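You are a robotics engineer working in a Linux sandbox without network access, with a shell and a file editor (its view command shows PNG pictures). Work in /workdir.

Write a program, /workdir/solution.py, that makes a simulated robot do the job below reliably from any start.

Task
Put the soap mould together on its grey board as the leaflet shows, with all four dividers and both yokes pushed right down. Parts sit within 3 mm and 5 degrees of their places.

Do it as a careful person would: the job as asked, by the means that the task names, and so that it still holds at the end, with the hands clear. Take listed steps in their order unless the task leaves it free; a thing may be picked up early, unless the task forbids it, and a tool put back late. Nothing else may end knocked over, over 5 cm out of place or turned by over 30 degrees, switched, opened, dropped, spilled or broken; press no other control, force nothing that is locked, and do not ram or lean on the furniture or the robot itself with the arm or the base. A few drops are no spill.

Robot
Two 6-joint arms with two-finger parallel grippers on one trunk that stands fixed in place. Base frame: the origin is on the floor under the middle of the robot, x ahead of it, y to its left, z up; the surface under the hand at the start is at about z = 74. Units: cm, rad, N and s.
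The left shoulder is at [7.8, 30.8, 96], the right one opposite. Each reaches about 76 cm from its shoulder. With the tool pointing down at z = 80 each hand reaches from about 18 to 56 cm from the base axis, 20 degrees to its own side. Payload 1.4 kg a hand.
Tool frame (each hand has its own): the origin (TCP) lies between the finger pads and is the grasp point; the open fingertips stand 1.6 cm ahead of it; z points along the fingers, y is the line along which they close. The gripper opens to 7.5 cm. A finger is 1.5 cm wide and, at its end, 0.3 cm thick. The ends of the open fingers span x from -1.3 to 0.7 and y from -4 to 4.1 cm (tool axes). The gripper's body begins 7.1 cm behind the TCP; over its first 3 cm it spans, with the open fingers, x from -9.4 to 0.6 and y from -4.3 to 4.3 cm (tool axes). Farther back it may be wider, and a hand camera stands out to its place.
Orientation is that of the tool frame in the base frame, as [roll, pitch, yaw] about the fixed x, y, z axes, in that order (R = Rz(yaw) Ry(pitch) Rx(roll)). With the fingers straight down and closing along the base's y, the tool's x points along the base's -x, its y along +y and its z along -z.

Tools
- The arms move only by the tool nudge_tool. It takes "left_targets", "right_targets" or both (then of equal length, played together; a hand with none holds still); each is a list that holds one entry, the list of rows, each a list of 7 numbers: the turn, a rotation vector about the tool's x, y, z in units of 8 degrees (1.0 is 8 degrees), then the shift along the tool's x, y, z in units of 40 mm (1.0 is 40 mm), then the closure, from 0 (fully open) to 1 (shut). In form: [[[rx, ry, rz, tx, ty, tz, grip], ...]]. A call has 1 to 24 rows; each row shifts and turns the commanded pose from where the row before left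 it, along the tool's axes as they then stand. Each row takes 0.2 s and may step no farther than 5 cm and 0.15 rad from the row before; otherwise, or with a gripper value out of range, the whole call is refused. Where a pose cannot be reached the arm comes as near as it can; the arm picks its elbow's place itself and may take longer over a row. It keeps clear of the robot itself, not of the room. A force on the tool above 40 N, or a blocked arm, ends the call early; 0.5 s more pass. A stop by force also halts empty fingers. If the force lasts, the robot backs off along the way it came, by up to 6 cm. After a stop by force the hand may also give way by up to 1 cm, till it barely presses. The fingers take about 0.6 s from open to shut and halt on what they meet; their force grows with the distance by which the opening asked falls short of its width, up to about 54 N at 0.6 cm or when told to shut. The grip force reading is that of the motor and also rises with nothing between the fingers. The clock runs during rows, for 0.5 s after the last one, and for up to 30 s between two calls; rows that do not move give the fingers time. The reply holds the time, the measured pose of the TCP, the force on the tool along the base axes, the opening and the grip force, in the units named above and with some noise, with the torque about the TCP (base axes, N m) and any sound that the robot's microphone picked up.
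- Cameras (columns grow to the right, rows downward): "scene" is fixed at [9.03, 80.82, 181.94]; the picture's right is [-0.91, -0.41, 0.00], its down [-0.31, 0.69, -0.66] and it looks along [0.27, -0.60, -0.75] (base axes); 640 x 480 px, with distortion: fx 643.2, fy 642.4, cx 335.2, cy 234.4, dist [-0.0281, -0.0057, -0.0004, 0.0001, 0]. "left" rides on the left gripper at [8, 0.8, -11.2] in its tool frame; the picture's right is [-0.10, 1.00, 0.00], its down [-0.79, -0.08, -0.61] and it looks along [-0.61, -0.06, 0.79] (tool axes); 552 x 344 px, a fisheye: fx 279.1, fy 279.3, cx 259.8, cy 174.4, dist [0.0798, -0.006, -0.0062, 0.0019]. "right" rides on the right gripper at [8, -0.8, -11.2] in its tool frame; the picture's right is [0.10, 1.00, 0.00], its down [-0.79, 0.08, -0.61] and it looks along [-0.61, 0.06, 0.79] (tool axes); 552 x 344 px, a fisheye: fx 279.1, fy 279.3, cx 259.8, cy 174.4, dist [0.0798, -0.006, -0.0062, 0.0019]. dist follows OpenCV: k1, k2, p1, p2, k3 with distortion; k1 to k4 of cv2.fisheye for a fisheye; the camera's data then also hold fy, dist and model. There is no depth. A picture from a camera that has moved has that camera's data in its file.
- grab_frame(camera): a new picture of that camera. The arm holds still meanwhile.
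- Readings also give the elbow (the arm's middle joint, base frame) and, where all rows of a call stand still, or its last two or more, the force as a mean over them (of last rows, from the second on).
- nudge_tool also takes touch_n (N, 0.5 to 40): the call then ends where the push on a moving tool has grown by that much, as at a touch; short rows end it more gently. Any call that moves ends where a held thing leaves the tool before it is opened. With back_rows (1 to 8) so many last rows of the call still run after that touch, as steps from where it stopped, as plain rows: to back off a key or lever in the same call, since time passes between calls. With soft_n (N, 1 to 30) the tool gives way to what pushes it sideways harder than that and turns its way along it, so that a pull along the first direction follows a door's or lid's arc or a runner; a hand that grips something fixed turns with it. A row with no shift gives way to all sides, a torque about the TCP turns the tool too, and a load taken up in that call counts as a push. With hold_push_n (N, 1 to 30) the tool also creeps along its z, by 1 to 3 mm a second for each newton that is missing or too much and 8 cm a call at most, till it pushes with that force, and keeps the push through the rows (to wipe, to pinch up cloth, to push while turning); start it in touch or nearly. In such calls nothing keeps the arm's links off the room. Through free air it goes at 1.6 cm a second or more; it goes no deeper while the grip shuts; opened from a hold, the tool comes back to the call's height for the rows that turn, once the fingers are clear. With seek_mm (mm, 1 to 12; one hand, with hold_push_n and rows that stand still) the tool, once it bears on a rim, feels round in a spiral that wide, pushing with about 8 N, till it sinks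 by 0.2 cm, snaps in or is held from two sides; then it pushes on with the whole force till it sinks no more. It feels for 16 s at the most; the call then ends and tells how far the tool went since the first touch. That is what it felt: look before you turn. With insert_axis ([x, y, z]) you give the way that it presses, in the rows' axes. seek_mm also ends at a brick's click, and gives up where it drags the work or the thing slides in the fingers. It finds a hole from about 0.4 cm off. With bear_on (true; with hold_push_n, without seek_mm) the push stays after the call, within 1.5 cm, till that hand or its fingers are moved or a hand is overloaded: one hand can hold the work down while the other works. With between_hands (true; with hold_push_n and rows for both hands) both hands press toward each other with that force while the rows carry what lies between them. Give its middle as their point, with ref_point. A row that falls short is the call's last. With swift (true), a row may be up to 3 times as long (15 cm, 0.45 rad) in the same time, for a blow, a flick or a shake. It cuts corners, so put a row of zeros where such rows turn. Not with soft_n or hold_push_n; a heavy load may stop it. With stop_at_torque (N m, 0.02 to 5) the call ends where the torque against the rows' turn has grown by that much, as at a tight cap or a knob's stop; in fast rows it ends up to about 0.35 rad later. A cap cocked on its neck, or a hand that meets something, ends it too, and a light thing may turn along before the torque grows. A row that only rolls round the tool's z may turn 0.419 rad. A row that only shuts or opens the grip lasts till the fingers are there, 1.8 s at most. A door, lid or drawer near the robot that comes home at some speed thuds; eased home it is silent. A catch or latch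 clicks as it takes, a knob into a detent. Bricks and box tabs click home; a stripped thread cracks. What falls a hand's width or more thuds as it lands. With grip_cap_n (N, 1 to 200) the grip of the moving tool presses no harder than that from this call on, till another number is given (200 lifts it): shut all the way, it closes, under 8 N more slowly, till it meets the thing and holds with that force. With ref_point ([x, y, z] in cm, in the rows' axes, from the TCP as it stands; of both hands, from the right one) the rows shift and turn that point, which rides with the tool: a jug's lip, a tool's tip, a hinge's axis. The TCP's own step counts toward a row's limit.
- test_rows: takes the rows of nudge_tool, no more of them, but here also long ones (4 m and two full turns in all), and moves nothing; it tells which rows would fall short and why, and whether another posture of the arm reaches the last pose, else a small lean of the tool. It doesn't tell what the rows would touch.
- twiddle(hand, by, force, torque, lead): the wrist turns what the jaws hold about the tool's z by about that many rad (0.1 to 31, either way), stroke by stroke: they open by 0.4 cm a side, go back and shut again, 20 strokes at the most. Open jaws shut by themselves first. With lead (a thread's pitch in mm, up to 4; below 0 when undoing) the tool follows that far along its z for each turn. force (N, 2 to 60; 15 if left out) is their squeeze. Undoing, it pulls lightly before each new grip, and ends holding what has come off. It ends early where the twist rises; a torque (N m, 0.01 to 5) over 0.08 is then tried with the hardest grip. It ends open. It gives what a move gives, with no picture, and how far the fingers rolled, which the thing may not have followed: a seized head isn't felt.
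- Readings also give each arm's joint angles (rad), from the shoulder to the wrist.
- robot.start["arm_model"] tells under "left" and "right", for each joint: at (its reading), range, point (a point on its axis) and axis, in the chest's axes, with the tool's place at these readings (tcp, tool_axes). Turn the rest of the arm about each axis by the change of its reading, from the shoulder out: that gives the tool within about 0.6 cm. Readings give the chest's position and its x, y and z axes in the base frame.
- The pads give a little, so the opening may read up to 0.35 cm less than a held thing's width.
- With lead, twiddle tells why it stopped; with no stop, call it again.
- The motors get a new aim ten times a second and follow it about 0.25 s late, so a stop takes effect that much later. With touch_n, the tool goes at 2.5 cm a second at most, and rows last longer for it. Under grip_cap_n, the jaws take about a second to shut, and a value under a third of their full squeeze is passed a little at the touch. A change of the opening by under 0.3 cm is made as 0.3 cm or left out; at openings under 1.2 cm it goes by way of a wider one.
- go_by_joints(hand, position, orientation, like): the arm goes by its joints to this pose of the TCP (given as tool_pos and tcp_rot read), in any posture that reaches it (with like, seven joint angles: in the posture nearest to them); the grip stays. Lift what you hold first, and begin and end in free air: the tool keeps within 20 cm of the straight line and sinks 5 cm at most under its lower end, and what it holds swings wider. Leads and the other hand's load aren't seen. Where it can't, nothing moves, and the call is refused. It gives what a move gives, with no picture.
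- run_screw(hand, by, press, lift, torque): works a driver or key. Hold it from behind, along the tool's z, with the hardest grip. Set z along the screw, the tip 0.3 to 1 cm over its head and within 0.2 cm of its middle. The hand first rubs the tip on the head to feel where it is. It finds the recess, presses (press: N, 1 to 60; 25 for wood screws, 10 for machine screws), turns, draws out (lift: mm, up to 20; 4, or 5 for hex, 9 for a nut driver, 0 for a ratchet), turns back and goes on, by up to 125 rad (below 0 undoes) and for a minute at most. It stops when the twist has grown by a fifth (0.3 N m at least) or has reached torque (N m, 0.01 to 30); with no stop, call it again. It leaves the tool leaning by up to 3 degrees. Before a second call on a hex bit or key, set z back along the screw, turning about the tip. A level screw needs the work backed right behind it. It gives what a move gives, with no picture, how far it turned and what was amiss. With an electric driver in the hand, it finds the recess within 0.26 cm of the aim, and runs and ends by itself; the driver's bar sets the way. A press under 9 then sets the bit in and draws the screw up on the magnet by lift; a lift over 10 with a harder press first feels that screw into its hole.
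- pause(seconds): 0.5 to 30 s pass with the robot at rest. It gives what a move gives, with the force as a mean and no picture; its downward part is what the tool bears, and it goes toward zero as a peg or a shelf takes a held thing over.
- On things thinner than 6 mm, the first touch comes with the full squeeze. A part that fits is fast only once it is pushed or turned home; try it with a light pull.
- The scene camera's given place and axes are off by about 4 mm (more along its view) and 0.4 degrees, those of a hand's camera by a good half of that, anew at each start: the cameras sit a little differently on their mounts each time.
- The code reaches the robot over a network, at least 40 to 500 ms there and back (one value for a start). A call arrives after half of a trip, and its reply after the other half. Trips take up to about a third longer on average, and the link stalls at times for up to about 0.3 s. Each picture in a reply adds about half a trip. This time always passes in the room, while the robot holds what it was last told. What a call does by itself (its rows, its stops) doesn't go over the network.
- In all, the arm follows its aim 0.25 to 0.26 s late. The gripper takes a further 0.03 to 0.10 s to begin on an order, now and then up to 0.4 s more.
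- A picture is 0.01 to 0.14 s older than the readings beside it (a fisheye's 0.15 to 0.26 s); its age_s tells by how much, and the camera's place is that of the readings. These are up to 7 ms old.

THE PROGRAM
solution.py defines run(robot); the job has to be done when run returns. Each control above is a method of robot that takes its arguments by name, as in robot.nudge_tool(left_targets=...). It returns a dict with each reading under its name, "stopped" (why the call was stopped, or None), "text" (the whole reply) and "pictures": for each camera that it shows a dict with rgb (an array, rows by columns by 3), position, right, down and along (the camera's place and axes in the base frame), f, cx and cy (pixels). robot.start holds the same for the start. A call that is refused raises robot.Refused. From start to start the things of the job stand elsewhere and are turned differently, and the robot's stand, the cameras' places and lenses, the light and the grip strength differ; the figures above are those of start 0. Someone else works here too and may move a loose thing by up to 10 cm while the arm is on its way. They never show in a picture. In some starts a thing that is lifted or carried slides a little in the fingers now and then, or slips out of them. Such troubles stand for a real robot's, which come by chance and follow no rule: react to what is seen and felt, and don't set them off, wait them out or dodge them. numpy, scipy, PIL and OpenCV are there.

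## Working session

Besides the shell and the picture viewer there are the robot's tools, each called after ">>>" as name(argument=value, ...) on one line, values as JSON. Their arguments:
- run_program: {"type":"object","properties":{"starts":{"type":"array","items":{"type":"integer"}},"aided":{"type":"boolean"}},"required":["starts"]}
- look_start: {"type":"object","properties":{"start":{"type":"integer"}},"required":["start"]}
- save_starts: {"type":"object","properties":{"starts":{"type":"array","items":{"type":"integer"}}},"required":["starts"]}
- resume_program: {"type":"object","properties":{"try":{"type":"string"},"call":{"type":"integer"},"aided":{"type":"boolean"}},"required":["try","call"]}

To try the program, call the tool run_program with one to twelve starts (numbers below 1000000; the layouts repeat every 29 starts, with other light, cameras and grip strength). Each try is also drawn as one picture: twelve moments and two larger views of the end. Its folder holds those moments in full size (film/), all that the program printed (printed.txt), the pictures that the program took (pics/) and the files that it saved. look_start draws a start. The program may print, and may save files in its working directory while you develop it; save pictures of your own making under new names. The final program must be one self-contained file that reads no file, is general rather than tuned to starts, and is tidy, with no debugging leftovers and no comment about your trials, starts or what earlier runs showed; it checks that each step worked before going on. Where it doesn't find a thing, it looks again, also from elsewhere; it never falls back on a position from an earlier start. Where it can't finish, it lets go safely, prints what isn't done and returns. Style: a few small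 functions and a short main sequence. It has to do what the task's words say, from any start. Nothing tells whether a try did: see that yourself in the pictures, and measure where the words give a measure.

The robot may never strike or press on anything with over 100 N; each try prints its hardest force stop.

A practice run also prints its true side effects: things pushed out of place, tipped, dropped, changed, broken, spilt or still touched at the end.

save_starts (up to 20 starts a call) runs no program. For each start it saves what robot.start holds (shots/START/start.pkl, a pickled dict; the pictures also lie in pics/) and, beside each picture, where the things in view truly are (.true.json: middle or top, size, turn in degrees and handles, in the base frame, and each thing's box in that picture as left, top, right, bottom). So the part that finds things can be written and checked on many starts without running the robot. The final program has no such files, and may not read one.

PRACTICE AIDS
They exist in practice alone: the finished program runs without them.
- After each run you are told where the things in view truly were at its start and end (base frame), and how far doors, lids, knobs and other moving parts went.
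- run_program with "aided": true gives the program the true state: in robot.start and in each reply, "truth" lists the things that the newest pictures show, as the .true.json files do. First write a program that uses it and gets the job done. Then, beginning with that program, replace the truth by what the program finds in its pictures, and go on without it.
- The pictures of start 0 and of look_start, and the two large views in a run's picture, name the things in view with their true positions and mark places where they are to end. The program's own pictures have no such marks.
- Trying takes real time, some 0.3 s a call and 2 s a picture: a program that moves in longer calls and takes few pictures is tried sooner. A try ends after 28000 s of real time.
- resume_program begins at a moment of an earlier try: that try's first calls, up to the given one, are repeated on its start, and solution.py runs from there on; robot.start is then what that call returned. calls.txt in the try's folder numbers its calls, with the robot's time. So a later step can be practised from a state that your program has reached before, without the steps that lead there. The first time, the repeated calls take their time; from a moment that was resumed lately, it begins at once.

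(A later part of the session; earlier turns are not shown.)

```bash
cd /workdir; cat m/a_*.py m/b_*.py m/c_*.py
```

```text
"""Puts the soap mould together on its board.

The hand cameras find the board and the parts. Every picture also corrects a model of the arm
that took it, so that a held part can be set over its place to a fraction of a millimetre.
Lengths are in cm. World axes are the board's: x along it, y away from the robot, z up from the table.
"""
from collections import namedtuple
from itertools import permutations, product

import cv2
import numpy as np
from scipy import ndimage
from scipy.linalg import block_diag
from scipy.spatial.transform import Rotation

inv = np.linalg.inv
DEG = np.pi / 180
X, Y, Z = 0, 1, 2


class Trouble(Exception):
    """A step did not work out."""


# ---------------------------------------------------------------- poses (all may be stacked)

def shift(*xyz):
    T = np.tile(np.eye(4), np.broadcast(*xyz).shape + (1, 1))
    T[..., X, 3], T[..., Y, 3], T[..., Z, 3] = xyz
    return T


def about(axis, angle):
    T = np.tile(np.eye(4), np.shape(angle) + (1, 1))
    i, j = (axis + 1) % 3, (axis + 2) % 3
    T[..., i, i] = T[..., j, j] = np.cos(angle)
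    T[..., j, i], T[..., i, j] = np.sin(angle), -np.sin(angle)
    return T


def twist(v):
    """The pose with shift v[:3] and rotation vector v[3:]."""
    T = shift(v[..., 0], v[..., 1], v[..., 2])
    T[..., :3, :3] = Rotation.from_rotvec(v[..., 3:]).as_matrix()
    return T


def untwist(T):
    return np.concatenate([T[..., :3, 3], Rotation.from_matrix(T[..., :3, :3]).as_rotvec()], -1)


def flat(x, y, yaw, z=0.):
    return shift(x, y, z) @ about(Z, yaw)


def heading(T):
    return np.arctan2(T[..., Y, X], T[..., X, X])


def put(T, points):
    return points @ np.swapaxes(T[..., :3, :3], -1, -2) + T[..., None, :3, 3]


def length(v):
    return np.linalg.norm(v, axis=-1)


# ---------------------------------------------------------------- the arm, from its shoulder
# Joints: swing, shoulder, elbow, wrist pitch, wrist roll, tool turn.

SHOULDERS = {'right': (6, -30, 0), 'left': (6, 30, 0)}
UPPER_ARM, FOREARM, WRIST = 26.4, np.hypot(24.5, 6), 7.4
ELBOW_BEND = np.arctan2(6, 24.5)
DOWN = about(Y, np.pi)
FLANGE = DOWN @ shift(4.4, 0, 16.63)
LOWEST = np.array([-2.4, -1.4, .35, -1.5, -1.45, -2.02])
HIGHEST = np.array([2.4, 1.9, 2.9, 1.5, 1.45, 2.02])


def wrist_pose(q):
    upper, fore, pitch = q[..., 1], q[..., 1] + q[..., 2] - ELBOW_BEND, q[..., 1:4].sum(-1) - np.pi
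    out = 2 + UPPER_ARM * np.sin(upper) + FOREARM * np.sin(fore) - WRIST * np.sin(pitch)
    up = UPPER_ARM * np.cos(upper) + FOREARM * np.cos(fore) - WRIST * np.cos(pitch)
    return about(Z, q[..., 0]) @ shift(out, 0, up) @ about(Y, pitch)


def forward(q):
    return wrist_pose(q) @ about(X, q[..., 4]) @ about(Z, q[..., 5]) @ FLANGE


def backward(T, stretch=1):
    """The joint angles for a tool pose; NaN where it is too far away."""
    T = T @ inv(FLANGE)
    swing = np.arctan2(T[..., Y, 3], T[..., X, 3])
    M = about(Z, -swing) @ T
    pitch = np.arctan2(M[..., X, Z], M[..., Z, Z])
    out, up = M[..., X, 3] - 2 + WRIST * np.sin(pitch), M[..., Z, 3] + WRIST * np.cos(pitch)
    cosine = (out**2 + up**2 - UPPER_ARM**2 - FOREARM**2) / (2 * UPPER_ARM * FOREARM)
    bend = np.arccos(np.where(abs(cosine) <= stretch, np.clip(cosine, -1, 1), np.nan))
    upper = np.arctan2(out, up) - np.arctan2(FOREARM * np.sin(bend), UPPER_ARM + FOREARM * np.cos(bend))
    elbow = bend + ELBOW_BEND
    roll, turn = -np.arcsin(np.clip(M[..., Y, Z], -1, 1)), np.arctan2(M[..., Y, X], M[..., Y, Y])
    return np.stack([swing, upper, elbow, pitch - upper - elbow + np.pi, roll, turn], -1)


def slack(q):
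    """How far the nearest joint is from the end of its range (below zero: out of reach)."""
    return np.nan_to_num(np.minimum(q - LOWEST, HIGHEST - q).min(-1), nan=-1)


# A finger in slices: (z, lowest x, thickness); it reaches to x = 0.6 throughout.
FINGER = np.array([(1.6, -.7, .38), (0, -1.8, .66), (-1, -2.5, .86), (-3, -4, 1.68),
                   (-5, -6.2, 2.55), (-6, -9.4, 2.7), (-7.5, -9.4, 2.7)])
WIDE = 7.5


# ---------------------------------------------------------------- the things

TABLE, GREY, WHITE, WOOD, RED, BLUE, BROWN = range(7)


class Shape:
    """A solid made of boxes (x0, x1, y0, y1, z0, z1), each mirrored along x. Grooves face +y."""

    def __init__(self, name, colour, *boxes):
        self.name, self.colour = name, colour
        boxes = [b for x0, x1, *rest in boxes
                 for b in ([(-x1, x1, *rest)] if x0 == 0 else [(x0, x1, *rest), (-x1, -x0, *rest)])]
        self.boxes = np.array(boxes, float).reshape(-1, 3, 2)
        self.bounds = np.stack([self.boxes[..., 0].min(0), self.boxes[..., 1].max(0)], -1)
        self.half_length, self.half_width, self.height = self.bounds[:, 1]
        self.points, self.tangents = self.edges()
        self.lines = np.unique(np.where(self.tangents, 99, self.points), axis=0, return_inverse=True)[1].ravel()

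    def edges(self, step=.25):
        """Points along all edges, and the way each edge runs."""
        cuts = [np.unique(self.boxes[:, axis]) for axis in range(3)]
        cells = np.stack(np.meshgrid(*[(c[1:] + c[:-1]) / 2 for c in cuts], indexing='ij'), -1)[..., None, :]
        solid = np.pad(((cells > self.boxes[..., 0]) & (cells < self.boxes[..., 1])).all(-1).any(-1), 1)
        points, axes = [], []
        for a, b, c in (X, Y, Z), (Y, X, Z), (Z, X, Y):
            s = np.moveaxis(solid, a, 0)[1:-1]
            for i, j, k in np.argwhere(s[:, 1:, 1:] ^ s[:, :-1, 1:] ^ s[:, 1:, :-1] ^ s[:, :-1, :-1]):
                count = max(1, round((cuts[a][i + 1] - cuts[a][i]) / step))
                run = np.zeros((count, 3))
                run[:, a] = np.linspace(cuts[a][i], cuts[a][i + 1], 2 * count + 1)[1::2]
                run[:, b], run[:, c] = cuts[b][j], cuts[c][k]
                points.append(run)
                axes += [a] * count
        return np.vstack(points), np.eye(3)[axes]


BOARD = Shape('board', GREY, (0, 15.15, -9, 9, 0, 1.4), (0, 10, 7.75, 9, 1.4, 2.57), (0, 10, -9, -7.75, 1.4, 2.57),
              (14.12, 15.15, 5.82, 9, 1.4, 2.57), (14.12, 15.15, -9, -5.82, 1.4, 2.57))
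PLATE = Shape('plate', WHITE, (0, 9, -6, 6, 1.4, 2.2))
SIDE = Shape('side', WOOD, (0, 9, -.8, .8, 0, 5.5), (0, 11.33, -.8, .2, 0, 5.5), (10.55, 11.33, -.8, .8, 0, 5.5),
             (11.33, 14, -.8, .8, 0, 4.5), (13.08, 14, -.8, .8, 0, 5.5))
END = Shape('end', WOOD, (0, 6.55, -.7, .3, 0, 5.5), (.275, 6.55, -.7, .7, 0, 5.5))
LONG = Shape('long divider', WHITE, (0, 9.4, -.2, .2, 0, 2.22), (.275, 4.225, -.2, .2, 0, 4.5), (4.775, 9.4, -.2, .2, 0, 4.5))
CROSS = Shape('cross divider', BLUE, (0, 5.95, -.2, .2, 2.28, 4.5), (.275, 5.95, -.2, .2, 0, 4.5))
YOKE = Shape('yoke', RED, (0, 9.2, -.8, .8, 1.2, 3), (0, 5.98, -.8, .8, 0, 3), (7.75, 9.2, -.8, .8, 0, 3))

# Where the parts belong, in the leaflet's order.
SEATS = {SIDE: [flat(0, 6.875, np.pi, 1.4), flat(0, -6.875, 0, 1.4)],
         END: [flat(9.775, 0, 90 * DEG, 1.4), flat(-9.775, 0, -90 * DEG, 1.4)],
         LONG: [flat(0, 0, 0, 2.2)],
         CROSS: [flat(x, 0, 90 * DEG, 2.2) for x in (0, -4.5, 4.5)],
         YOKE: [flat(x, 0, 90 * DEG, 4.7) for x in (-12.2, 12.2)]}
GROOVED = SIDE, END
RACK_FLOOR = .6


# ---------------------------------------------------------------- pictures

# Each colour as (log red/green, log blue/green, log brightness) beside the gripper's grey, and its spread.
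HUES = np.array([[-.3, -.17, .75], [-.03, .05, .2], [0, -.03, 1.25], [.28, -.65, .7],
                 [.55, -.2, .1], [-1, .5, .4], [.4, -.38, 0]], np.float32)
SPREADS = np.array([[.1, .09, .45], [.07, .07, .35], [.07, .08, .35], [.1, .2, .5],
                    [.15, .12, .5], [.35, .2, .6], [.1, .12, .5]], np.float32)


def camera_pose(shot):
    T = shift(*shot['position'])
    T[:3, :3] = Rotation.from_matrix(np.column_stack([shot['right'], shot['down'], shot['along']])).as_matrix()
    return T


def sample(image, uv):
    """The image's values at these pixels (rows by columns by 2), zero outside."""
    uv = uv.astype(np.float32)
    return cv2.remap(image, uv[..., 0], uv[..., 1], cv2.INTER_LINEAR)


class Picture:
    """A hand camera's picture, with its colours told apart and the hand masked out."""

    def __init__(self, shot, arm):
        self.arm, self.q, self.pose = arm, arm.q, None
        self.rgb = shot['rgb'].astype(np.float32)
        self.focus, self.centre = np.array([shot['f'], shot['fy']]), np.array([shot['cx'], shot['cy']])
        self.bulge = [*shot['dist'][::-1], 1]
        smooth = cv2.GaussianBlur(self.rgb, (0, 0), .6) + 2
        r, g, b = np.moveaxis(np.log(smooth / np.median(smooth[305:335, 200:330], (0, 1))), -1, 0)
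        self.tone = np.stack([r - g, b - g, g], -1)
        odds = np.array([np.exp(-.5 * (((self.tone - h) / s)**2).sum(-1)) for h, s in zip(HUES, SPREADS)])
        self.clear = self.beside_hand(inv(arm.mount), arm.opening)
        self.colours = odds / (odds.sum(0) + 1e-3) * self.clear

    def pixels(self, points):
        aside = np.sqrt(points[..., X]**2 + points[..., Y]**2) + 1e-9
        angle = np.minimum(np.arctan2(aside, points[..., Z]), 1.4)
        return points[..., :2] * (angle * np.polyval(self.bulge, angle**2) / aside)[..., None] * self.focus + self.centre

    def rays(self, uv):
        xy = (uv - self.centre) / self.focus
        angle = radius = length(xy)[..., None] + 1e-9
        for _ in range(6):
            angle = radius / np.polyval(self.bulge, angle**2)
        return np.concatenate([xy * np.sin(angle) / radius, np.cos(angle)], -1)

    def beside_hand(self, tool, opening):
        solids = [list(product((-9.4, .6), np.linspace(-5, 5, 5), (-5.7, -11)))]
        for side, i in product((-1, 1), range(len(FINGER) - 1)):
            solids.append([(x, side * (opening / 2 + y), z)
                           for z, x0, thick in FINGER[i:i + 2] for x in (x0, .6) for y in (0, thick)])
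        clear = np.pad(np.ones(np.array(self.rgb.shape[:2]) - 2, np.uint8), 1)
        for corners in solids:
            cv2.fillConvexPoly(clear, cv2.convexHull(self.pixels(put(tool, np.array(corners))).astype(np.int32)), 0)
        return (ndimage.distance_transform_edt(clear) > 6).astype(np.float32)

    def at(self, image, points):
        """The values of one of this picture's layers where it shows these world points."""
        return sample(image, self.pixels(put(inv(self.pose), points)))


def cast(rays, scene):
    """For each ray from the camera: the distance to what it hits, that thing's index and a number for the face."""
    depth, thing, face = np.full(len(rays), 1e3), np.full(len(rays), -1), np.zeros(len(rays), int)
    for index, (shape, pose) in enumerate(scene):
        eye, ways = inv(pose)[:3, 3], rays @ pose[:3, :3] + 1e-12
        a, b = (shape.bounds[:, 0] - eye) / ways, (shape.bounds[:, 1] - eye) / ways
        near = np.flatnonzero(np.minimum(a, b).max(1) < np.maximum(a, b).min(1))
        for box in shape.boxes:
            a, b = (box[:, 0] - eye) / ways[near], (box[:, 1] - eye) / ways[near]
            enter, axis = np.minimum(a, b).max(1), np.minimum(a, b).argmax(1)
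            hit = (enter > 0) & (enter < np.maximum(a, b).min(1)) & (enter < depth[near])
            i, enter, axis = near[hit], enter[hit], axis[hit]
            depth[i], thing[i] = enter, index
            face[i] = 10000 * index + axis + 3 * np.round(50 * (eye[axis] + enter * ways[i, axis]))
    return depth, thing, face


class Edges:
    """The edge points of a scene (shapes, posed in camera axes) that a picture should show."""

    def __init__(self, picture, scene, wanted):
        owner = np.concatenate([np.full(len(scene[i][0].points), i) for i in wanted])
        own = np.vstack([scene[i][0].points for i in wanted])
        spots = np.vstack([put(scene[i][1], scene[i][0].points) for i in wanted])
        ways = np.vstack([scene[i][0].tangents @ scene[i][1][:3, :3].T for i in wanted])
        uv = picture.pixels(spots)
        along = picture.pixels(spots + .01 * ways) - uv
        normal = along[:, ::-1] * [1, -1] / (length(along)[:, None] + 1e-9)
        keep = np.flatnonzero((sample(picture.clear, uv[None])[0] > .99) & (length(spots) < 60))
        keep = keep[cast(spots[keep] / length(spots[keep])[:, None], scene)[0] > length(spots[keep]) - .03]
        beside = uv[keep, None] + normal[keep, None] * np.array([-2.2, -.15, .15, 2.2])[:, None]
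        _, thing, face = cast(picture.rays(beside).reshape(-1, 3), scene)
        face, colour = face.reshape(-1, 4), np.array([s.colour for s, _ in scene] + [TABLE])[thing].reshape(-1, 4)
        self.crisp, self.outline = [(v[:, 0] == v[:, 1]) & (v[:, 1] != v[:, 2]) & (v[:, 2] == v[:, 3])
                                    for v in (face, colour)]
        self.owner, self.points, self.uv, self.normal = owner[keep], own[keep], uv[keep], normal[keep]
        self.sides = colour[:, 1:3]
        line = np.concatenate([scene[i][0].lines + 1000 * i for i in wanted])[keep]
        self.weight = np.minimum(1, length(along[keep]) * 8) * 4 / np.sqrt(np.bincount(line, self.crisp)[line] + 1)

    def find(self, picture, reach):
        """How far along its normal each point's edge really lies, and the weight of that finding."""
        if not len(self.uv):
            return np.zeros(0), np.zeros(0)
        step = .5 if reach > 3 else .25
        pad, row = int(2 / step), np.arange(len(self.uv))
        ticks = np.arange(-reach - 2, reach + 2.01, step)
        lines = self.uv[:, None] + self.normal[:, None] * ticks[:, None]
        colours = np.array([sample(layer, lines) for layer in picture.colours])
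        lead = colours[self.sides[:, 0], row] - colours[self.sides[:, 1], row]
        change, ticks = lead[:, :-2 * pad] - lead[:, 2 * pad:], ticks[pad:-pad]
        nearness = np.exp(-.5 * (ticks / reach)**2) * (sample(picture.clear, lines)[:, pad:-pad] > .5)
        if reach > 3:
            best = (change * nearness).argmax(1)
            return ticks[best], self.weight * self.outline * ((change * nearness)[row, best] > .5)
        along = self.normal[:, None, ::-1] * [1, -1]
        shade = sum(sample(picture.rgb, lines + k * along) for k in (-1, 0, 1)) / 3
        slope = length(shade[:, pad + 3:3 - pad] - shade[:, pad - 3:-3 - pad])
        best = (slope * nearness).argmax(1)
        peak = slope[row, best]
        crest = np.maximum(slope - .6 * peak[:, None], 0) * (abs(ticks - ticks[best, None]) < 1.6)
        found = (self.crisp & (peak > 9) & (abs(ticks[best]) < reach)
                 & ((self.sides[:, 0] == self.sides[:, 1]) | (change[row, best] > .2)))
        return crest @ ticks / (crest.sum(1) + 1e-9), self.weight * found * np.minimum(1, peak / 30)**2


# ---------------------------------------------------------------- what is known, and how well

def spread(cm, degrees):
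    """Standard deviations for a pose: three shifts and three turns."""
    return np.r_[np.broadcast_to(cm, 3), np.broadcast_to(degrees, 3) * DEG]


class Belief:
    """All unknown numbers with their covariance: a Kalman filter's state."""

    def __init__(self):
        self.x, self.P = np.zeros(0), np.zeros((0, 0))

    def add(self, sigma):
        self.x, self.P = np.r_[self.x, 0 * sigma], block_diag(self.P, np.diag(sigma**2))
        return np.arange(len(self.x) - len(sigma), len(self.x))

    def fade(self, at, sigma, keep=0.):
        self.x[at] *= keep
        self.P[at] *= keep
        self.P[:, at] *= keep
        self.loosen(at, sigma * np.sqrt(1 - keep**2))

    def loosen(self, at, sigma):
        self.P[at, at] += sigma**2


class Thing:
    """A body whose pose the pictures refine. While an arm holds it, that pose is in the tool's axes."""

    def __init__(self, belief, shape, pose, sigma, seat=None):
        self.belief, self.shape, self.at = belief, shape, belief.add(sigma)
        self.origin, self.holder, self.seat = pose, None, seat
        self.shown, self.match, self.failures = 0, 0., []

    def reset(self, pose, sigma, holder=None):
        self.origin, self.holder = pose, holder
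        self.belief.fade(self.at, sigma)

    def loosen(self, sigma):
        self.belief.loosen(self.at, sigma)

    def own_pose(self, x=None):
        change = twist((self.belief.x if x is None else x)[..., self.at])
        return change @ self.origin if self.holder else self.origin @ change

    def pose(self, x=None):
        return self.holder.tool(x=x) @ self.own_pose(x) if self.holder else self.own_pose(x)


STANDING = spread((.5, .5, .02), (.2, .1, 3))
FIXED = spread(1e-3, 1e-3)


def findings(picture, scene, wanted, reach):
    """Edge points as lines in the picture: owner, own coordinates, line normal, line offset, weight."""
    edges = Edges(picture, scene, wanted)
    offset, weight = edges.find(picture, reach)
    return edges, (edges.owner, edges.points, edges.normal, (edges.normal * edges.uv).sum(1) + offset, weight)


def misses(picture, poses, lines):
    """How many pixels each point lies off its line, and how that changes with the pose matrix of its owner."""
    owner, points, normal, offset, _ = lines
    points = np.c_[points, np.ones(len(points))]
    spots = np.einsum('nij,nj->ni', poses[owner, :3], points)
    across = (picture.pixels(spots + 1e-4 * np.eye(4, 3, -1)[:, None]) * normal).sum(-1)
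    return across[0] - offset, (((across[1:] - across[0]).T / 1e-4)[:, :, None] * points[:, None]).reshape(-1, 12)


def adjust(picture, poses_for, x, prior, lines, scale):
    """Robust Gauss-Newton steps that bring the edge points onto their lines. Gives the state and its information."""
    mean, information = prior
    for _ in range(3):
        poses = poses_for(x + 1e-5 * np.eye(len(x) + 1, len(x), -1))
        slopes = (poses[:, 1:, :3] - poses[:, :1, :3]).reshape(len(poses), len(x), 12) / 1e-5
        miss, gain = misses(picture, poses[:, 0], lines)
        J = np.zeros((len(miss), len(x)))
        for i in np.unique(lines[0]):
            J[lines[0] == i] = gain[lines[0] == i] @ slopes[i].T
        weight = lines[-1] / (1 + (miss / scale)**2)**2 / max(2 * scale, 1)**2
        H = information + J.T @ (J * weight[:, None])
        x = x - np.linalg.solve(H, information @ (x - mean) + J.T @ (weight * miss))
    return x, H


def fit(picture, shapes, poses_for, x, prior, wanted, reach):
    """Fits the state to a picture, from coarse to fine. Also gives, by shape, the edge points due and the share found."""
    for reach in [r for r in (30, 20, 12, 6, 3) if r <= reach] + [2, 2]:
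        edges, lines = findings(picture, list(zip(shapes, poses_for(x))), wanted, reach)
        x, H = adjust(picture, poses_for, x, prior, lines, reach / (2.5 if reach > 3 else 4))
    good = (abs(misses(picture, poses_for(x), lines)[0]) < .8) & (lines[-1] > 0)
    due = np.bincount(edges.owner, edges.crisp, len(shapes))
    return x, H, due, np.bincount(edges.owner, good, len(shapes)) / np.maximum(due, 1)
```

```bash
cd /workdir; cat m/d_*.py m/e_*.py m/f_*.py
```

```text
# ---------------------------------------------------------------- an arm

FLEX = spread(.08, .2)
LAG = np.array([.3, .9, .6, .55, .52, .5]) * DEG  # how far friction keeps each moving joint behind its aim


class Arm:
    """Moves one arm, and maps its joint readings to where its tool truly is."""

    def __init__(self, robot, name, stand):
        self.robot, self.name, self.stand, self.belief = robot, name, stand, stand.belief
        self.shoulder = shift(*np.add(SHOULDERS[name], robot.start['chest position']))
        self.offsets = self.belief.add(np.full(6, 3 * DEG))
        self.sag = self.belief.add(np.array([.9, .3]) * DEG)
        self.footing = self.belief.add(spread(1, 1.2))
        self.mounting = self.belief.add(spread(.2, .25))
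        self.flex = self.belief.add(FLEX)
        self.read(robot.start)
        self.mount = inv(self.shoulder @ forward(self.q)) @ camera_pose(robot.start['pictures'][name])
        self.rest = backward(about(Z, 15 * DEG * (name == 'left')) @ shift(20, 0, 5) @ DOWN)
        self.aim, self.lead, self.q_seen = self.q, 0, self.q
        self.gap, self.load, self.tied = WIDE, None, False

    def root(self, x):
        return self.stand.pose(x) @ self.shoulder @ twist(x[..., self.footing])

    def errors(self, q, x):
        levers = FOREARM * np.sin(q[..., 1] + q[..., 2] - ELBOW_BEND), UPPER_ARM * np.sin(q[..., 1])
        sag = x[..., self.sag] * np.stack([sum(levers) / 40 - 1, levers[0] / 20 - 1], -1)
        return x[..., self.offsets] + sag @ np.eye(2, 6, 1)

    def tool(self, q=None, x=None):
        q, x = self.q if q is None else q, self.belief.x if x is None else x
        return self.root(x) @ forward(q + self.errors(q, x)) @ twist(x[..., self.flex])

    def camera(self, q, x):
        return self.tool(q, x) @ self.mount @ twist(x[..., self.mounting])

    def joints(self, tool):
        """The readings at which the tool truly has this pose."""
        x = self.belief.x
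        true = backward(inv(self.root(x)) @ tool @ inv(twist(x[self.flex])))
        return true - self.errors(true - self.errors(true, x), x)

    def read(self, reply):
        tool = shift(*reply[self.name + '_tool_pos'])
        tool[:3, :3] = Rotation.from_euler('xyz', reply[self.name + '_tcp_rot']).as_matrix()
        self.q, self.opening = backward(inv(self.shoulder) @ tool, 2), reply[self.name + '_gripper_width']

    def play(self, aims, **options):
        """Commands these joint angles, one a row."""
        for first in range(0, len(aims), 24):
            batch = np.vstack([self.aim, aims[first:first + 24]])
            steps = untwist(inv(forward(batch[:-1])) @ forward(batch[1:]))
            rows = np.c_[steps[:, 3:] / (8 * DEG), steps[:, :3] / 4, np.full(len(steps), 1 - self.gap / WIDE)]
            reply = self.robot.nudge_tool(**{self.name + '_targets': [rows.tolist()]}, **options)
            self.aim = batch[-1]
            self.read(reply)
            if reply['stopped'] or 'out of reach' in reply['text']:
                self.resume()
                raise Trouble(f'the {self.name} arm was stopped')

    def resume(self):
        """After a stop the commanded pose is unknown; an absolute move to where the tool is makes it known."""
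        self.aim, tool = self.q, self.shoulder @ forward(self.q)
        self.read(self.robot.go_by_joints(hand=self.name, position=tool[:3, 3].tolist(),
                                          orientation=Rotation.from_matrix(tool[:3, :3]).as_euler('xyz').tolist()))

    def follow(self, path, pace=3., free=True, **options):
        """Runs through these joint readings at this many cm a row, leading each joint by its lag.
        What the joints then miss in free air is taken partly as an error of the command."""
        aims, start = [self.aim], self.q
        for goal in path:
            way = np.clip((goal - start) / (.1 * DEG), -1, 1)
            self.lead = LAG * way + .5 * self.lead * (1 - abs(way))
            if abs(start + self.lead - aims[-1]).max() > .3 * DEG:
                aims.append(start + self.lead)
            aims.extend(stride(start + self.lead, goal + self.lead, pace))
            start = goal
        self.play(np.array(aims[1:]), **options)
        self.aim = self.aim + .4 * free * np.clip(self.q - start, -DEG, DEG)

    def glide(self, *tools, pace=1., **options):
        """Moves the tool through these poses along straight lines."""
        poses = [self.tool()]
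        for tool in tools:
            step = untwist(inv(poses[-1]) @ tool)
            poses.extend(poses[-1] @ twist(np.linspace(0, 1, int(length(step[:3]) / 1.2) + 2)[1:, None] * step))
        path = self.joints(np.array(poses[1:]))
        if slack(path).min() < -.03:
            raise Trouble(f'the {self.name} arm does not reach')
        self.follow(path, pace, **options)

    def rise(self, height):
        """Lifts the tool straight up, as far as it reaches."""
        tools = shift(0, 0, np.linspace(0, height, 21)) @ self.tool()
        self.glide(tools[max(0, np.cumprod(slack(self.joints(tools)) > .01).sum() - 1)])

    def set_gap(self, gap):
        self.gap = gap
        self.follow([self.q], free=False)

    def picture(self):
        self.read(self.robot.pause(seconds=.5))
        return Picture(self.robot.grab_frame(camera=self.name)['pictures'][self.name], self)

    def relax(self, q):
        """What a picture told about the arm's flex holds less the farther the arm has moved since."""
        self.belief.fade(self.flex, FLEX, np.exp(-length(q - self.q_seen) / .5 - .002))
        self.q_seen = q


def stride(start, goal, pace):
    """Joint angles from start (left out) to goal, at most this many cm (or 2 degrees for each cm) apart."""
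    fine = forward(np.linspace(start, goal, 9))
    steps = untwist(inv(fine[:-1]) @ fine[1:])
    count = np.ceil(8 * max(length(steps[:, :3]).max(), length(steps[:, 3:]).max() / (2 * DEG), 1e-6) / pace)
    return np.linspace(start, goal, int(count) + 1)[1:]


# ---------------------------------------------------------------- finding things

CELL = .25
TALLEST = 18.5  # of what stands on the table, the leaflet aside
CORNER = np.array([-66, -40])
GRID = np.stack(np.meshgrid(np.arange(-66, 66.1, CELL), np.arange(-40, 40.1, CELL), [0]), -1)[:, :, 0]


def rectangle(half_length, half_width, columns, rows):
    return np.array(list(product(np.linspace(-half_length, half_length, columns),
                                 np.linspace(-half_width, half_width, rows), [0])))


def mean_at(layer, cells, yaw, points):
    """The mean of a top-view layer over a pattern of points, turned by yaw and set on each of these cells."""
    return sample(layer, cells[:, None] + put(about(Z, yaw), points)[:, :2] / CELL).mean(1)


def best_poses(likely, rate, step, count):
    """The best-rated flat poses on the likely cells of the grid, a few cm apart."""
    cells, yaws, found = np.argwhere(likely)[:30000, ::-1], np.arange(0, 180, step) * DEG, []
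    scores = np.array([rate(cells, yaw) for yaw in yaws]) if len(cells) else np.zeros((0, 0))
    spots = cells * CELL + CORNER
    while scores.size and len(found) < count and scores.max() > 0:
        i, j = np.unravel_index(scores.argmax(), scores.shape)
        found.append(flat(*spots[j], yaws[i]))
        along, across = abs(put(inv(found[-1]), np.c_[spots, 0 * spots[:, 0]])[:, :2].T)
        scores[:, (along < 7) & (across < 1.5)] = 0
    return found


def spot_board(picture):
    """Where this picture, from its present pose, puts the board: a white plate in a grey frame. None if nowhere."""
    ahead = flat(*picture.pose[:2, 3], np.arctan2(*picture.pose[1::-1, Z]) - 90 * DEG, 2) @ shift(0, 25, 0)
    white, grey, green = [picture.at(picture.colours[c], put(ahead, GRID)) for c in (WHITE, GREY, TABLE)]
    plate, rim = rectangle(8.5, 5.5, 9, 7), rectangle(14, 8, 15, 9)
    rim = rim[(abs(rim[:, X]) > 9.5) | (abs(rim[:, Y]) > 6.5)]

    def rate(cells, yaw):
        return mean_at(white - grey - green, cells, yaw, plate) + mean_at(grey - white - green, cells, yaw, rim) - .6

    found = best_poses((cv2.blur(white, (25, 25)) > .3) & (GRID[..., :2] % 1 == 0).all(-1), rate, 4, 1)
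    return ahead @ found[0] @ shift(0, 0, -2) if found else None


def top_view(pictures, z, layer):
    """The mean of a layer over the pictures that show each grid point at this height."""
    total, count = 0, .3
    for picture in pictures:
        spots = put(inv(picture.pose), GRID[::4, ::4] + (0, 0, z))
        coarse = np.dstack([picture.pixels(spots), np.clip(3 - length(spots) / 20, 0, 1)]).astype(np.float32)
        fine = sample(coarse, GRID[..., :2] - CORNER)
        uv, weight = fine[..., :2], cv2.erode(sample(picture.clear, fine[..., :2]), None)[..., None] * fine[..., 2:]
        total, count = total + weight * np.atleast_3d(layer(picture, uv)), count + weight
    return total / count


def edge_tensor(image):
    gx, gy = cv2.Scharr(image, -1, 1, 0) / 16, cv2.Scharr(image, -1, 0, 1) / 16
    return np.stack([(gx * gx).sum(-1), (gy * gy).sum(-1), (gx * gy).sum(-1)], -1)


def edge_layer(picture, uv):
    tensor = edge_tensor(sample(picture.rgb, uv))
    return tensor / (tensor[..., :1] + tensor[..., 1:2] + 40**2)


def spot_parts(pictures, shape, floor, taken):
    """Rated poses at which the pictures agree on an upright part's colour and on the edges of its top."""
    def colour(picture, uv):
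        return sample(picture.colours[shape.colour] - picture.colours[TABLE], uv)

    top = floor + shape.height
    body = sum(top_view(pictures, top - down, colour) for down in (.2, .4 * shape.height))[..., 0] / 2
    edges = top_view(pictures, top, edge_layer)
    half, width = shape.half_length, shape.half_width
    patterns = rectangle(half - .3, width / 2, 15, 2), rectangle(half, width + 1.2, 9, 2), rectangle(half + 1, .1, 2, 2)

    def rate(cells, yaw):
        c, s = np.cos(yaw), np.sin(yaw)
        rims = mean_at(edges, cells, yaw, rectangle(half - .5, width, 15, 2)) @ (s * s, c * c, -2 * s * c)
        ends = mean_at(edges, cells, yaw, rectangle(half, width / 2, 2, 2)) @ (c * c, s * s, 2 * s * c)
        inside, flanks, tips = [mean_at(body, cells, yaw, points) for points in patterns]
        return inside - .3 * flanks - .15 * tips + rims + .4 * ends - .85

    likely = (body > .1) & (body > cv2.blur(body, (33, 33)) + .1) & ~taken
    return [shift(0, 0, floor) @ pose for pose in best_poses(likely, rate, 2, 3)]


def groove_side(pictures, part):
    """Above zero if the pictures show the part's grooves on its +y face, below zero if on the other."""
    shape, evidence = part.shape, 0
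    middle, step, depth = (9.78, 1.15, .6) if shape is SIDE else (0, .8, .4)
    for picture, x, side in product(pictures, {middle, -middle}, (1, -1)):
        eye = (inv(part.pose()) @ picture.pose)[:3, 3]
        spots = [(shape.half_width - depth / 2, 0)] + [(shape.half_width, z) for z in (.7, 1.5) if side * eye[Y] > 5]
        points = put(part.pose(), np.array([[(x + k * step, side * y, shape.height - z) for k in (-1, 0, 1)]
                                            for y, z in spots]))
        shade = np.log(picture.at(picture.rgb, points) + 5)
        contrast = np.minimum(length(shade[:, 1] - shade[:, 0]), length(shade[:, 1] - shade[:, 2]))
        weight = picture.at(picture.clear, points).min(1) * (20 / length(eye - (x, 0, shape.height)))**2
        evidence += side * np.minimum(contrast, .5) @ weight
    return evidence


def spot_leaflet(pictures):
    """The pose of the leaflet's foot, a long edge with table before it (-y) and paper behind; None if not seen."""
    paper = top_view(pictures, 0, lambda p, uv: sample(p.colours[WHITE] - p.colours[TABLE], uv))[..., 0]
    line = rectangle(20, 0, 21, 1)

    def rate(cells, yaw):
        yaw -= np.pi * (yaw > np.pi / 2)
        return mean_at(paper, cells, yaw, line + (0, .6, 0)) - mean_at(paper, cells, yaw, line - (0, .6, 0)) - .7

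    found = best_poses((abs(GRID[..., X]) < 15) & (abs(GRID[..., Y] - 17) < 7) & (GRID[..., X] % 1 == 0), rate, 1, 1)
    return found[0] @ about(Z, np.pi * (found[0][X, X] < 0)) if found else None


def footprints(things, margin, cells):
    covered = np.zeros(cells.shape[:2], bool)
    for thing in things:
        covered |= (abs(put(inv(thing.pose()), cells)[..., :2]) < thing.shape.bounds[:2, 1] + margin).all(-1)
    return covered


def carve(pictures, things):
    """For each square cm, how high something other than these things may stand there."""
    cells = GRID[::4, ::4]
    heights = np.full(cells.shape[:2], TALLEST)
    for picture in pictures:
        table = cv2.erode(picture.colours[TABLE], None)
        for z in 14, 11, 8, 5, 2.5, 0:
            heights[(picture.at(table, cells + (0, 0, z)) > .7) & (heights > z)] = z
    bare = ndimage.binary_opening(heights == 0, np.ones((3, 3)))
    rows, columns = np.nonzero(bare)
    heights[np.cumsum(bare, 0) == 0] = 0
    heights[footprints(things, 2.5, cells)] = 0
    heights = ndimage.grey_opening(heights, 2)
    heights[footprints([t for t in things if t.shape in (LONG, CROSS)], (-2.5, 2.5), cells)] = 2
    leaflet = spot_leaflet(pictures)
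    if leaflet is not None:
        along, behind = np.moveaxis(put(inv(leaflet), cells)[..., :2], -1, 0)
        heights = np.where((abs(along) < 22) & (behind > -.5), np.minimum(3.5 * behind + 1, 30), heights)
    heights[rows.max() + 2:] = heights[:, columns.max() + 2:] = heights[:, :columns.min()] = 99
    return heights


# ---------------------------------------------------------------- the table as the robot knows it

TABLE_HEIGHT = 74
BODY = np.array([[(-15, 14.5), (-42, 42), (80, 85)], [(-15, 12), (-37, -23), (80, 100)], [(-15, 12), (23, 37), (80, 100)]])
GUARDED = np.array([(-15, 16.8), (-43.8, 43.8), (78, 85.5)])  # the robot keeps its hands out of this box
PARKED_HAND = np.array([(-10, 10), (-6, 6), (-30, 2)])
FIELD_X, FIELD_Y, FIELD_Z = np.arange(-66, 67), np.arange(-40, 41), np.arange(46)


def box_distance(points, box):
    outside = abs(points - box.mean(1)) - (box[:, 1] - box[:, 0]) / 2
    return length(np.maximum(outside, 0)) + np.minimum(outside.max(-1), 0)


class World:
    def __init__(self, robot):
        self.belief = Belief()
        self.stand = Thing(self.belief, None, shift(0, 0, -TABLE_HEIGHT), spread((3, 3, .3), (.01, .01, 5)))
        self.arms = [Arm(robot, name, self.stand) for name in SHOULDERS]
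        self.board = [Thing(self.belief, shape, np.eye(4), FIXED) for shape in (BOARD, PLATE)]
        self.parts, self.pictures, self.last_seen = [], [], []
        self.set_heights(np.full((len(FIELD_Y), len(FIELD_X)), TALLEST))

    def set_heights(self, heights):
        """Takes the heights of all that isn't part of the job, and keeps the distance to it."""
        solid = FIELD_Z < heights.T[..., None]
        self.heights = heights
        self.field = ndimage.distance_transform_edt(~solid) - ndimage.distance_transform_edt(solid) - .5

    def forget(self, part):
        self.last_seen.append(part.pose()[:3, 3])
        self.parts.remove(part)
        if part.holder:
            part.holder.load = None

    def distance(self, points, arm, ignore=()):
        """From each point to the nearest thing other than this arm and its load."""
        corner = FIELD_X[0], FIELD_Y[0], 0
        room = ndimage.map_coordinates(self.field, (points - corner).T, order=1, mode='nearest')
        boxes = [(self.stand.pose(), box) for box in BODY]
        boxes += [(a.tool(a.rest), PARKED_HAND) for a in self.arms if a is not arm]
        for pose, box in boxes:
            room = np.minimum(room, box_distance(put(inv(pose), points), box))
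        low = points[:, Z] < 12
        boxes = [(np.eye(4), box) for thing in self.board for box in thing.shape.boxes]
        boxes += [(p.pose(), p.shape.bounds) for p in self.parts if not p.holder and p not in ignore]
        near = [box_distance(put(inv(pose), points[low]), box) for pose, box in boxes]
        room[low] = np.min(near + [room[low], points[low, Z]], 0)
        return room

    def learn(self, picture, reach=12, trust=1., start=None):
        """Corrects the arm's model and the poses of all things in view. Tells whether the picture fitted."""
        things, belief, arm = self.board + self.parts, self.belief, picture.arm

        def poses_for(x):
            eye = inv(arm.camera(picture.q, x))
            return np.array([eye @ t.pose(x) for t in things])

        arm.relax(picture.q)
        known = inv(belief.P)
        x, H, due, match = fit(picture, [t.shape for t in things], poses_for, belief.x if start is None else start,
                               (belief.x, known), range(len(things)), reach)
        for thing, count, share in zip(things, due, match):
            thing.shown, thing.match = count, share
        fitted = due @ match > max(40, .35 * due.sum())
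        if fitted:
            belief.x, belief.P = x, inv(known + trust * (H - known))
        picture.pose = arm.camera(picture.q, belief.x)
        return fitted

    def find_board(self, picture, first):
        """Ties an arm to the board by a picture that shows it. The first one sets the world's axes."""
        arm, start, origin = picture.arm, self.belief.x.copy(), self.stand.origin
        picture.pose = arm.camera(picture.q, start)
        board = spot_board(picture)
        if board is None:
            return False
        away = board[:3, 3] - self.stand.pose()[:3, 3] if first else np.eye(3)[Y]
        board = board @ about(Z, np.pi * (board[:2, Y] @ away[:2] < 0))
        if first:
            self.stand.origin = inv(board) @ origin
        else:
            root = arm.root(start)
            start[arm.footing] = untwist(twist(start[arm.footing]) @ inv(root) @ inv(board) @ root)
        arm.tied = self.learn(picture, 30, .003, start)
        if not arm.tied:
            self.stand.origin = origin
        return arm.tied
```

```bash
cd /workdir; cat m/g_*.py m/h_*.py m/i_*.py
```

```text
# ---------------------------------------------------------------- planning motions

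def hand_balls(gap, step):
    """The hand as balls (x, y, z, radius) in the tool's axes, with their safety margins."""
    balls = []
    for z in np.arange(1.6, -6, -2 * step):
        x0, thick = [np.interp(-z, -FINGER[:, 0], FINGER[:, i]) for i in (1, 2)]
        balls += [(x, side * (gap / 2 + thick), z, .1) for side in (-1, 1)
                  for x in np.linspace(x0, .6, 2 + int((.6 - x0) / step / (1 if z > -2 else 2)))]
    balls += [(x, y, -8, 1.8) for x in (-8.5, -4.4, -.3) for y in (-3.5, 0, 3.5)]
    balls += [(8.3, 0, -11.6, 2.5), (4, 0, -12, 1.5), (-4.4, 0, -12, 4), (-4.4, 0, -16.6, 3.8)]
    return np.array(balls)


WRIST_BALLS = np.array([(3.5, 0, 0, 3.8), (6.5, 0, 0, 3.8), (0, 0, WRIST, 4.5)])


def load_balls(shape, pose):
    xs = np.linspace(-1, 1, int(shape.half_length) + 2) * shape.half_length
    corners = np.array(list(product(xs, [0], (.6, shape.height - .6))))
    return np.c_[put(pose, corners), np.full(len(corners), .8)]


def clearance(world, arm, q, balls, ignore=()):
    """The room that the hand has at each of these joint readings; -9 where it cannot be there."""
    room, fine = np.full(q.shape[:-1], -9.), slack(q) > -.02
    if fine.any():
        q, x = q[fine], world.belief.x
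        wrist = arm.root(x) @ wrist_pose(q + arm.errors(q, x))
        centres = np.hstack([put(arm.tool(q), balls[:, :3]), put(wrist, WRIST_BALLS[:, :3])])
        distance = world.distance(centres.reshape(-1, 3), arm, ignore).reshape(len(q), -1)
        guard = box_distance(put(arm.shoulder @ forward(q), balls[:, :3]), GUARDED) - balls[:, 3]
        room[fine] = np.c_[distance - np.r_[balls[:, 3], WRIST_BALLS[:, 3]], 2 * guard].min(1)
    return room


def route(world, arm, start, goal, balls):
    """Joint readings that lead from start to goal through two turning points, with as much room as can be found."""
    ends, random = np.array([start, goal]), np.random.default_rng(0)
    tools, outward = forward(ends), np.c_[np.cos(ends[:, 0]), np.sin(ends[:, 0])]
    fractions = np.linspace(0, 1, 9)[1:, None, None, None]

    def rate(choices):
        """A choice moves each end inward and upward, and some way toward the other end."""
        inward, up, toward = np.moveaxis(choices, -1, 0)
        vias = backward(shift(-inward * outward[:, 0], -inward * outward[:, 1], up) @ tools)
        vias += toward[..., None] * np.array([vias[:, 1], vias[:, 0]]).swapaxes(0, 1) - toward[..., None] * vias
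        points = np.concatenate([np.tile(start, (len(vias), 1, 1)), vias, np.tile(goal, (len(vias), 1, 1))], 1)
        legs = np.diff(points, axis=1)
        middle = points[:, 1] + np.linspace(0, 1, 17)[:, None, None] * legs[:, 1]
        samples = np.vstack([(points[:, :3:2] + fractions * legs[:, ::2]).swapaxes(1, 2).reshape(16, -1, 6), middle])
        room = clearance(world, arm, samples, balls)
        cost = np.exp(-room / .7).sum(0) + .3 * np.nansum(length(legs), 1) + .05 * up.sum(1)
        return cost, room.min(0), points[:, 1:]

    best = np.array([(0, 0, .3)] * 2)
    cost, room, path = [v[0] for v in rate(best[None])]
    for scale in (1, .6, .35) if room < 2.5 else ():
        choices = best + scale * random.normal((2, 3, -.1), (5, 4, .15), (40, 2, 3))
        choices[..., 2] = np.clip(choices[..., 2], 0, .5)
        costs, rooms, paths = rate(choices)
        if costs.min() < cost:
            cost, room, path, best = [v[costs.argmin()] for v in (costs, rooms, paths, choices)]
    return path, room


def travel(world, arm, goal):
    balls = hand_balls(arm.gap, 1.5)
    if arm.load:
        balls = np.vstack([balls, load_balls(arm.load.shape, arm.load.own_pose())])
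    path, room = route(world, arm, arm.q, goal, balls)
    if room < min(0, clearance(world, arm, np.array([arm.q, goal]), balls).min()) - .3:
        raise Trouble(f'no free way for the {arm.name} arm')
    arm.follow(path, 2.5 if arm.load else 4)


def viewpoint(world, arm, target, distance, turn=0.):
    """Joint readings from which the camera sees the target beyond the fingers, or None."""
    farther, lean, aside = np.array(list(product((1, 1.15, 1.3, 1.5), range(-20, 51, 5), range(-60, 61, 20)))).T
    way = target - arm.root(world.belief.x)[:3, 3]
    sight = about(Y, -20 * DEG)
    tools = (shift(*target) @ about(Z, np.arctan2(way[Y], way[X]) + turn + aside * DEG) @ about(Y, -lean * DEG) @ sight
             @ shift(0, 0, distance * farther) @ inv(sight) @ DOWN @ shift(*-arm.mount[:3, 3]))
    q = arm.joints(tools)
    cost = abs(lean) / 20 + 4 * farther + abs(aside) / 40
    cost[(slack(q) < .05) | (clearance(world, arm, q, hand_balls(WIDE, 1.5)) < .7)] = np.inf
    return q[cost.argmin()] if np.isfinite(cost.min()) else None


def park(world, *arms):
    for arm in arms:
        if length(arm.q - arm.rest) > .2:
            travel(world, arm, arm.rest)


def call_up(world, arm, goal):
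    """Takes the other arm out of the way, then sends this one to its goal."""
    park(world, *[other for other in world.arms if other is not arm])
    travel(world, arm, goal)


# ---------------------------------------------------------------- the survey

SURVEY = [(0, 0, 0), (10, -13, 30), (32, -14, 0), (33, 2, -30), (26, 12, 30), (4, 11, -20),
          (-12, -12, -30), (-32, -13, 0), (-38, 3, 30), (-28, 14, 0), (-18, 4, -40)]


def look(world, arm, target, distance=30, turn=0.):
    """A picture of the target, or None where this arm can't get one."""
    q = viewpoint(world, arm, np.array(target, float), distance, turn)
    if q is not None:
        call_up(world, arm, q)
        return arm.picture()


def find_board(world, arm):
    """Looks from where the hand is, then round the table in front of the robot."""
    if world.find_board(arm.picture(), True):
        return
    for x, y in product((40, 52, 30), (-10, -35, 10)):
        picture = look(world, arm, (x, y, 0), 36)
        if picture and world.find_board(picture, True):
            return
    raise Trouble('the board was not found')


def reach_to(world, arm, spot):
    return length(arm.root(world.belief.x)[:2, 3] - spot[:2])


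def look_round(world, spots):
    """Pictures of these spots (x, y, turn of the hand), each by the nearest arm that is tied to the board."""
    arms, pictures = [arm for arm in world.arms if arm.tied], []
    for arm, spot in product(arms, spots):
        if arm is min(arms, key=lambda other: reach_to(world, other, spot)):
            pictures += sight(world, arm, spot)
    return pictures


def sight(world, arm, spot):
    picture = look(world, arm, (*spot[:2], 2), 30, spot[2] * DEG)
    if picture:
        world.learn(picture, 20, .01)
    return [picture] if picture else []


def survey(world):
    right, left = world.arms
    find_board(world, right)
    nearer_left = [spot for spot in SURVEY if reach_to(world, left, spot) < reach_to(world, right, spot)]
    pictures = look_round(world, [spot for spot in SURVEY if spot not in nearer_left])
    for turn in (0, -40, 40) if nearer_left else ():
        picture = look(world, left, (-3, 0, 0), 32, turn * DEG)
        if picture and world.find_board(picture, False):
            pictures.append(picture)
            break
    return pictures + look_round(world, nearer_left)


def standing(shape):
    return spread((.5, .5, .1), (2, .5, 3)) if shape in (LONG, CROSS) else STANDING


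def missing(world):
    return [shape for shape, seats in SEATS.items() for _ in seats[sum(p.shape is shape for p in world.parts):]]


def free_seats(world, shape):
    return [seat for seat in SEATS[shape] if not any(p.seat is seat for p in world.parts)]


def try_parts(world, pictures, guesses):
    """Keeps those of the guessed parts (shape, pose, seat) that the pictures bear out."""
    new = [Thing(world.belief, shape, pose, standing(shape) if seat is None else LET_GO, seat)
           for shape, pose, seat in guesses]
    world.parts += new
    for reach, trust in ((12, .01), (6, .03), (3, 1)) if new else ():
        due, found = np.ones(len(new)), np.zeros(len(new))
        for picture in pictures:
            world.learn(picture, reach, trust)
            due, found = due + [p.shown for p in new], found + [p.shown * p.match for p in new]
        for part in new:
            if part.shape in GROOVED and part.seat is None and groove_side(pictures, part) < 0:
                part.reset(part.pose() @ about(Z, np.pi), STANDING / 2)
        for part, share in list(zip(new, found / due)):
            note('  guess', reach, part.shape.name, round(share, 2), part.pose()[:3, 3]) if len(new) < 5 else 0  # dev
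            if share < .4 and reach == 3:
                world.parts.remove(part)


def find_parts(world, pictures):
    """Adds the parts that are still missing, as far as these pictures show them standing loose."""
    taken, shapes = footprints(world.parts, 1, GRID), missing(world)
    try_parts(world, pictures, [(shape, pose, None) for shape in SEATS if shape in shapes for pose in
                                spot_parts(pictures, shape, RACK_FLOOR * (shape in (LONG, CROSS)), taken)[:shapes.count(shape)]])


def take_stock(world):
    """Finds the board, the parts and what stands in the way."""
    world.pictures = survey(world)
    for picture in world.pictures:
        world.learn(picture, 6, .03)
    find_parts(world, world.pictures)
    world.set_heights(carve(world.pictures, world.board + world.parts))


def search(world):
    """Looks for missing parts: round where they were last seen, then all over the table."""
    near = [(x + dx, y + dy, turn) for x, y, _ in world.last_seen[-1:] for dx, dy, turn in ((0, 0, 0), (8, -4, 40), (-8, 3, -40))]
    pictures = []
    for spots in near, SURVEY:
        if missing(world):
            pictures += look_round(world, spots)
            for shape in set(missing(world)):
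                for seat in free_seats(world, shape):
                    if shape in missing(world):
                        try_parts(world, pictures, [(shape, seat, seat)])
            find_parts(world, pictures)
    world.pictures += pictures
    world.set_heights(carve(world.pictures, world.board + world.parts))
    if missing(world):
        raise Trouble(f'a {missing(world)[0].name} was not found')


# ---------------------------------------------------------------- choosing what to do next

# How far from its near end the fingers may take a part and how far below its top (best first), and their play on letting go.
HOLDS = {SIDE: ((9, 7.5, 6), (2, 1.2, .4), 1.6), END: ((4.8, 3.3), (2.2, 1.3, .4), 1.6), LONG: ((5.6, 4.3), (1.2, .6), 1.2),
         CROSS: ((2.4, 1.7), (1.2, .6), 1.2), YOKE: ((6, 5), (.7, 0), .35)}
# The heights over its seat at which a part can catch on its way down, and which parts take it.
LEDGES = {SIDE: [1.15], END: [5.5], LONG: [4.7], CROSS: [4.7, 2.25], YOKE: [2.2, 1.2]}
RECEIVERS = {SIDE: None, END: SIDE, LONG: END, CROSS: LONG, YOKE: SIDE}
HOVER = 5
# Ways to come down on a part: the hand's sideways lean, the play between the fingers, and how awkward that is.
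APPROACHES = [(tip * DEG, play + abs(tip) / 25, abs(tip) / 7 + 4 - 2 * play)
              for play in (2, 1.1) for tip in (0, -10, 10, -20, 20)]
Move = namedtuple('Move', 'cost part arm grasp tip gap goal seat')


def grasps(shape):
    """Tool poses in a part's axes, and how awkward each is."""
    spots, depths, _ = HOLDS[shape]
    flip, spot, depth, lean = np.array(list(product((0, 180), range(len(spots)), range(len(depths)), range(-20, 36, 5)))).T
    tcp = shift(np.take(spots, spot) - shape.half_length, 0, shape.height - np.take(depths, depth))
    return about(Z, flip * DEG) @ tcp @ about(Y, -lean * DEG) @ DOWN, .6 * spot + 2 * depth + (lean / 15)**2


def tipped(pose, tip):
    """The pose leant about the x axis through its own origin."""
    origin = shift(*np.moveaxis(pose[..., :3, 3], -1, 0))
    return origin @ about(X, tip) @ inv(origin) @ pose


def strain(world, arm, part, tools, rise, play):
    """How hard it is for the hand to be at each of these poses and to rise from it; infinite where it can't."""
    q = arm.joints(np.array([tools, shift(0, 0, rise) @ tools]))
    cost = np.where(slack(q) > .04, 3 * np.exp(-slack(q) / .1), np.inf).sum(0)
    fine = np.isfinite(cost)
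    room = clearance(world, arm, q[:, fine], hand_balls(2 * part.shape.half_width + play, .75), [part]).min(0)
    cost[fine] += np.where(room > -.05, 3 * np.exp(-room / .4), np.inf)
    return cost


def shelves(world, part):
    """Poses in which a part can stand on the plate while the grip is changed."""
    poses = np.array([flat(0, y, yaw * DEG, PLATE.height) for y in (0, -2, 2) for yaw in range(-180, 180, 10)])
    ends = put(poses, load_balls(part.shape, shift(0, 0, 0))[:, :3])
    beside = [box_distance(put(inv(p.pose()), ends), p.shape.bounds) for p in world.parts if p.seat is not None]
    return poses[np.min(beside + [6.1 - abs(ends[..., Y])], (0, 2)) > 1.3]


def ways_in(shape, seat):
    """Poses in which a part may be put into its seat, and how awkward each is. A side may lean, for more reach."""
    if shape is SIDE:
        tips = np.array([0, 3, 5, 7])
        return tipped(seat, tips * DEG), .8 * tips
    flips = np.array([0] if shape is END else [0, np.pi])
    return seat @ about(Z, flips), 0 * flips


def moves(world, part, seats):
    """The best first move toward each seat: straight there, or to the plate for a change of grip."""
    shape, arms = part.shape, [arm for arm in world.arms if arm.tied]
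    holds, awkward = grasps(shape)

    def strains(tools, rise, play):
        return np.array([strain(world, arm, part, tools, rise, play) for arm in arms])

    picks = np.array([strains(part.pose() @ tipped(holds, tip), HOVER, play) + extra for tip, play, extra in APPROACHES])
    for failure in part.failures:
        picks[:, arms.index(failure.arm)] += 5 * np.exp(-np.linalg.norm(holds - failure.grasp, axis=(1, 2)))
    take, found, stops = (picks.min(0) + awkward)[:, None], [], None
    for seat in seats:
        goals, extra = ways_in(shape, seat)
        place = strains(goals[:, None] @ holds, LEDGES[shape][0] + 1.5, HOLDS[shape][2]) + extra[:, None]
        cost = take + place
        if cost.min() > 12 and shape in GROOVED:
            if stops is None:
                stops = shelves(world, part)
                there = strains(stops[:, None] @ holds, HOVER, 2)
            detour = take + there + (there + awkward + place.min(1)[:, None]).min((0, 2))[:, None] + 10
            if detour.size and detour.min() < cost.min():
                cost, goals, seat = detour, stops, None
        a, g, h = np.unravel_index(cost.argmin(), cost.shape)
        tip, play, _ = APPROACHES[picks[:, a, h].argmin()]
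        found.append(Move(cost.min(), part, arms[a], holds[h], tip, 2 * shape.half_width + play, goals[g], seat))
    return found


def next_move(world, shape):
    """The move toward the first free seat, with the loose parts shared out among the free seats in the easiest way."""
    seats = free_seats(world, shape)
    table = [moves(world, p, seats) for p in world.parts if p.shape is shape and p.seat is None]
    shares = [[table[i][j] for j, i in enumerate(order)] for order in permutations(range(len(table)))]
    best = min(shares, key=lambda share: sum(min(m.cost, 99) for m in share) + .01 * min(share[0].cost, 99))
    if np.isinf(best[0].cost):
        raise Trouble(f'no way to bring a {shape.name} to its place')
    return best[0]
```

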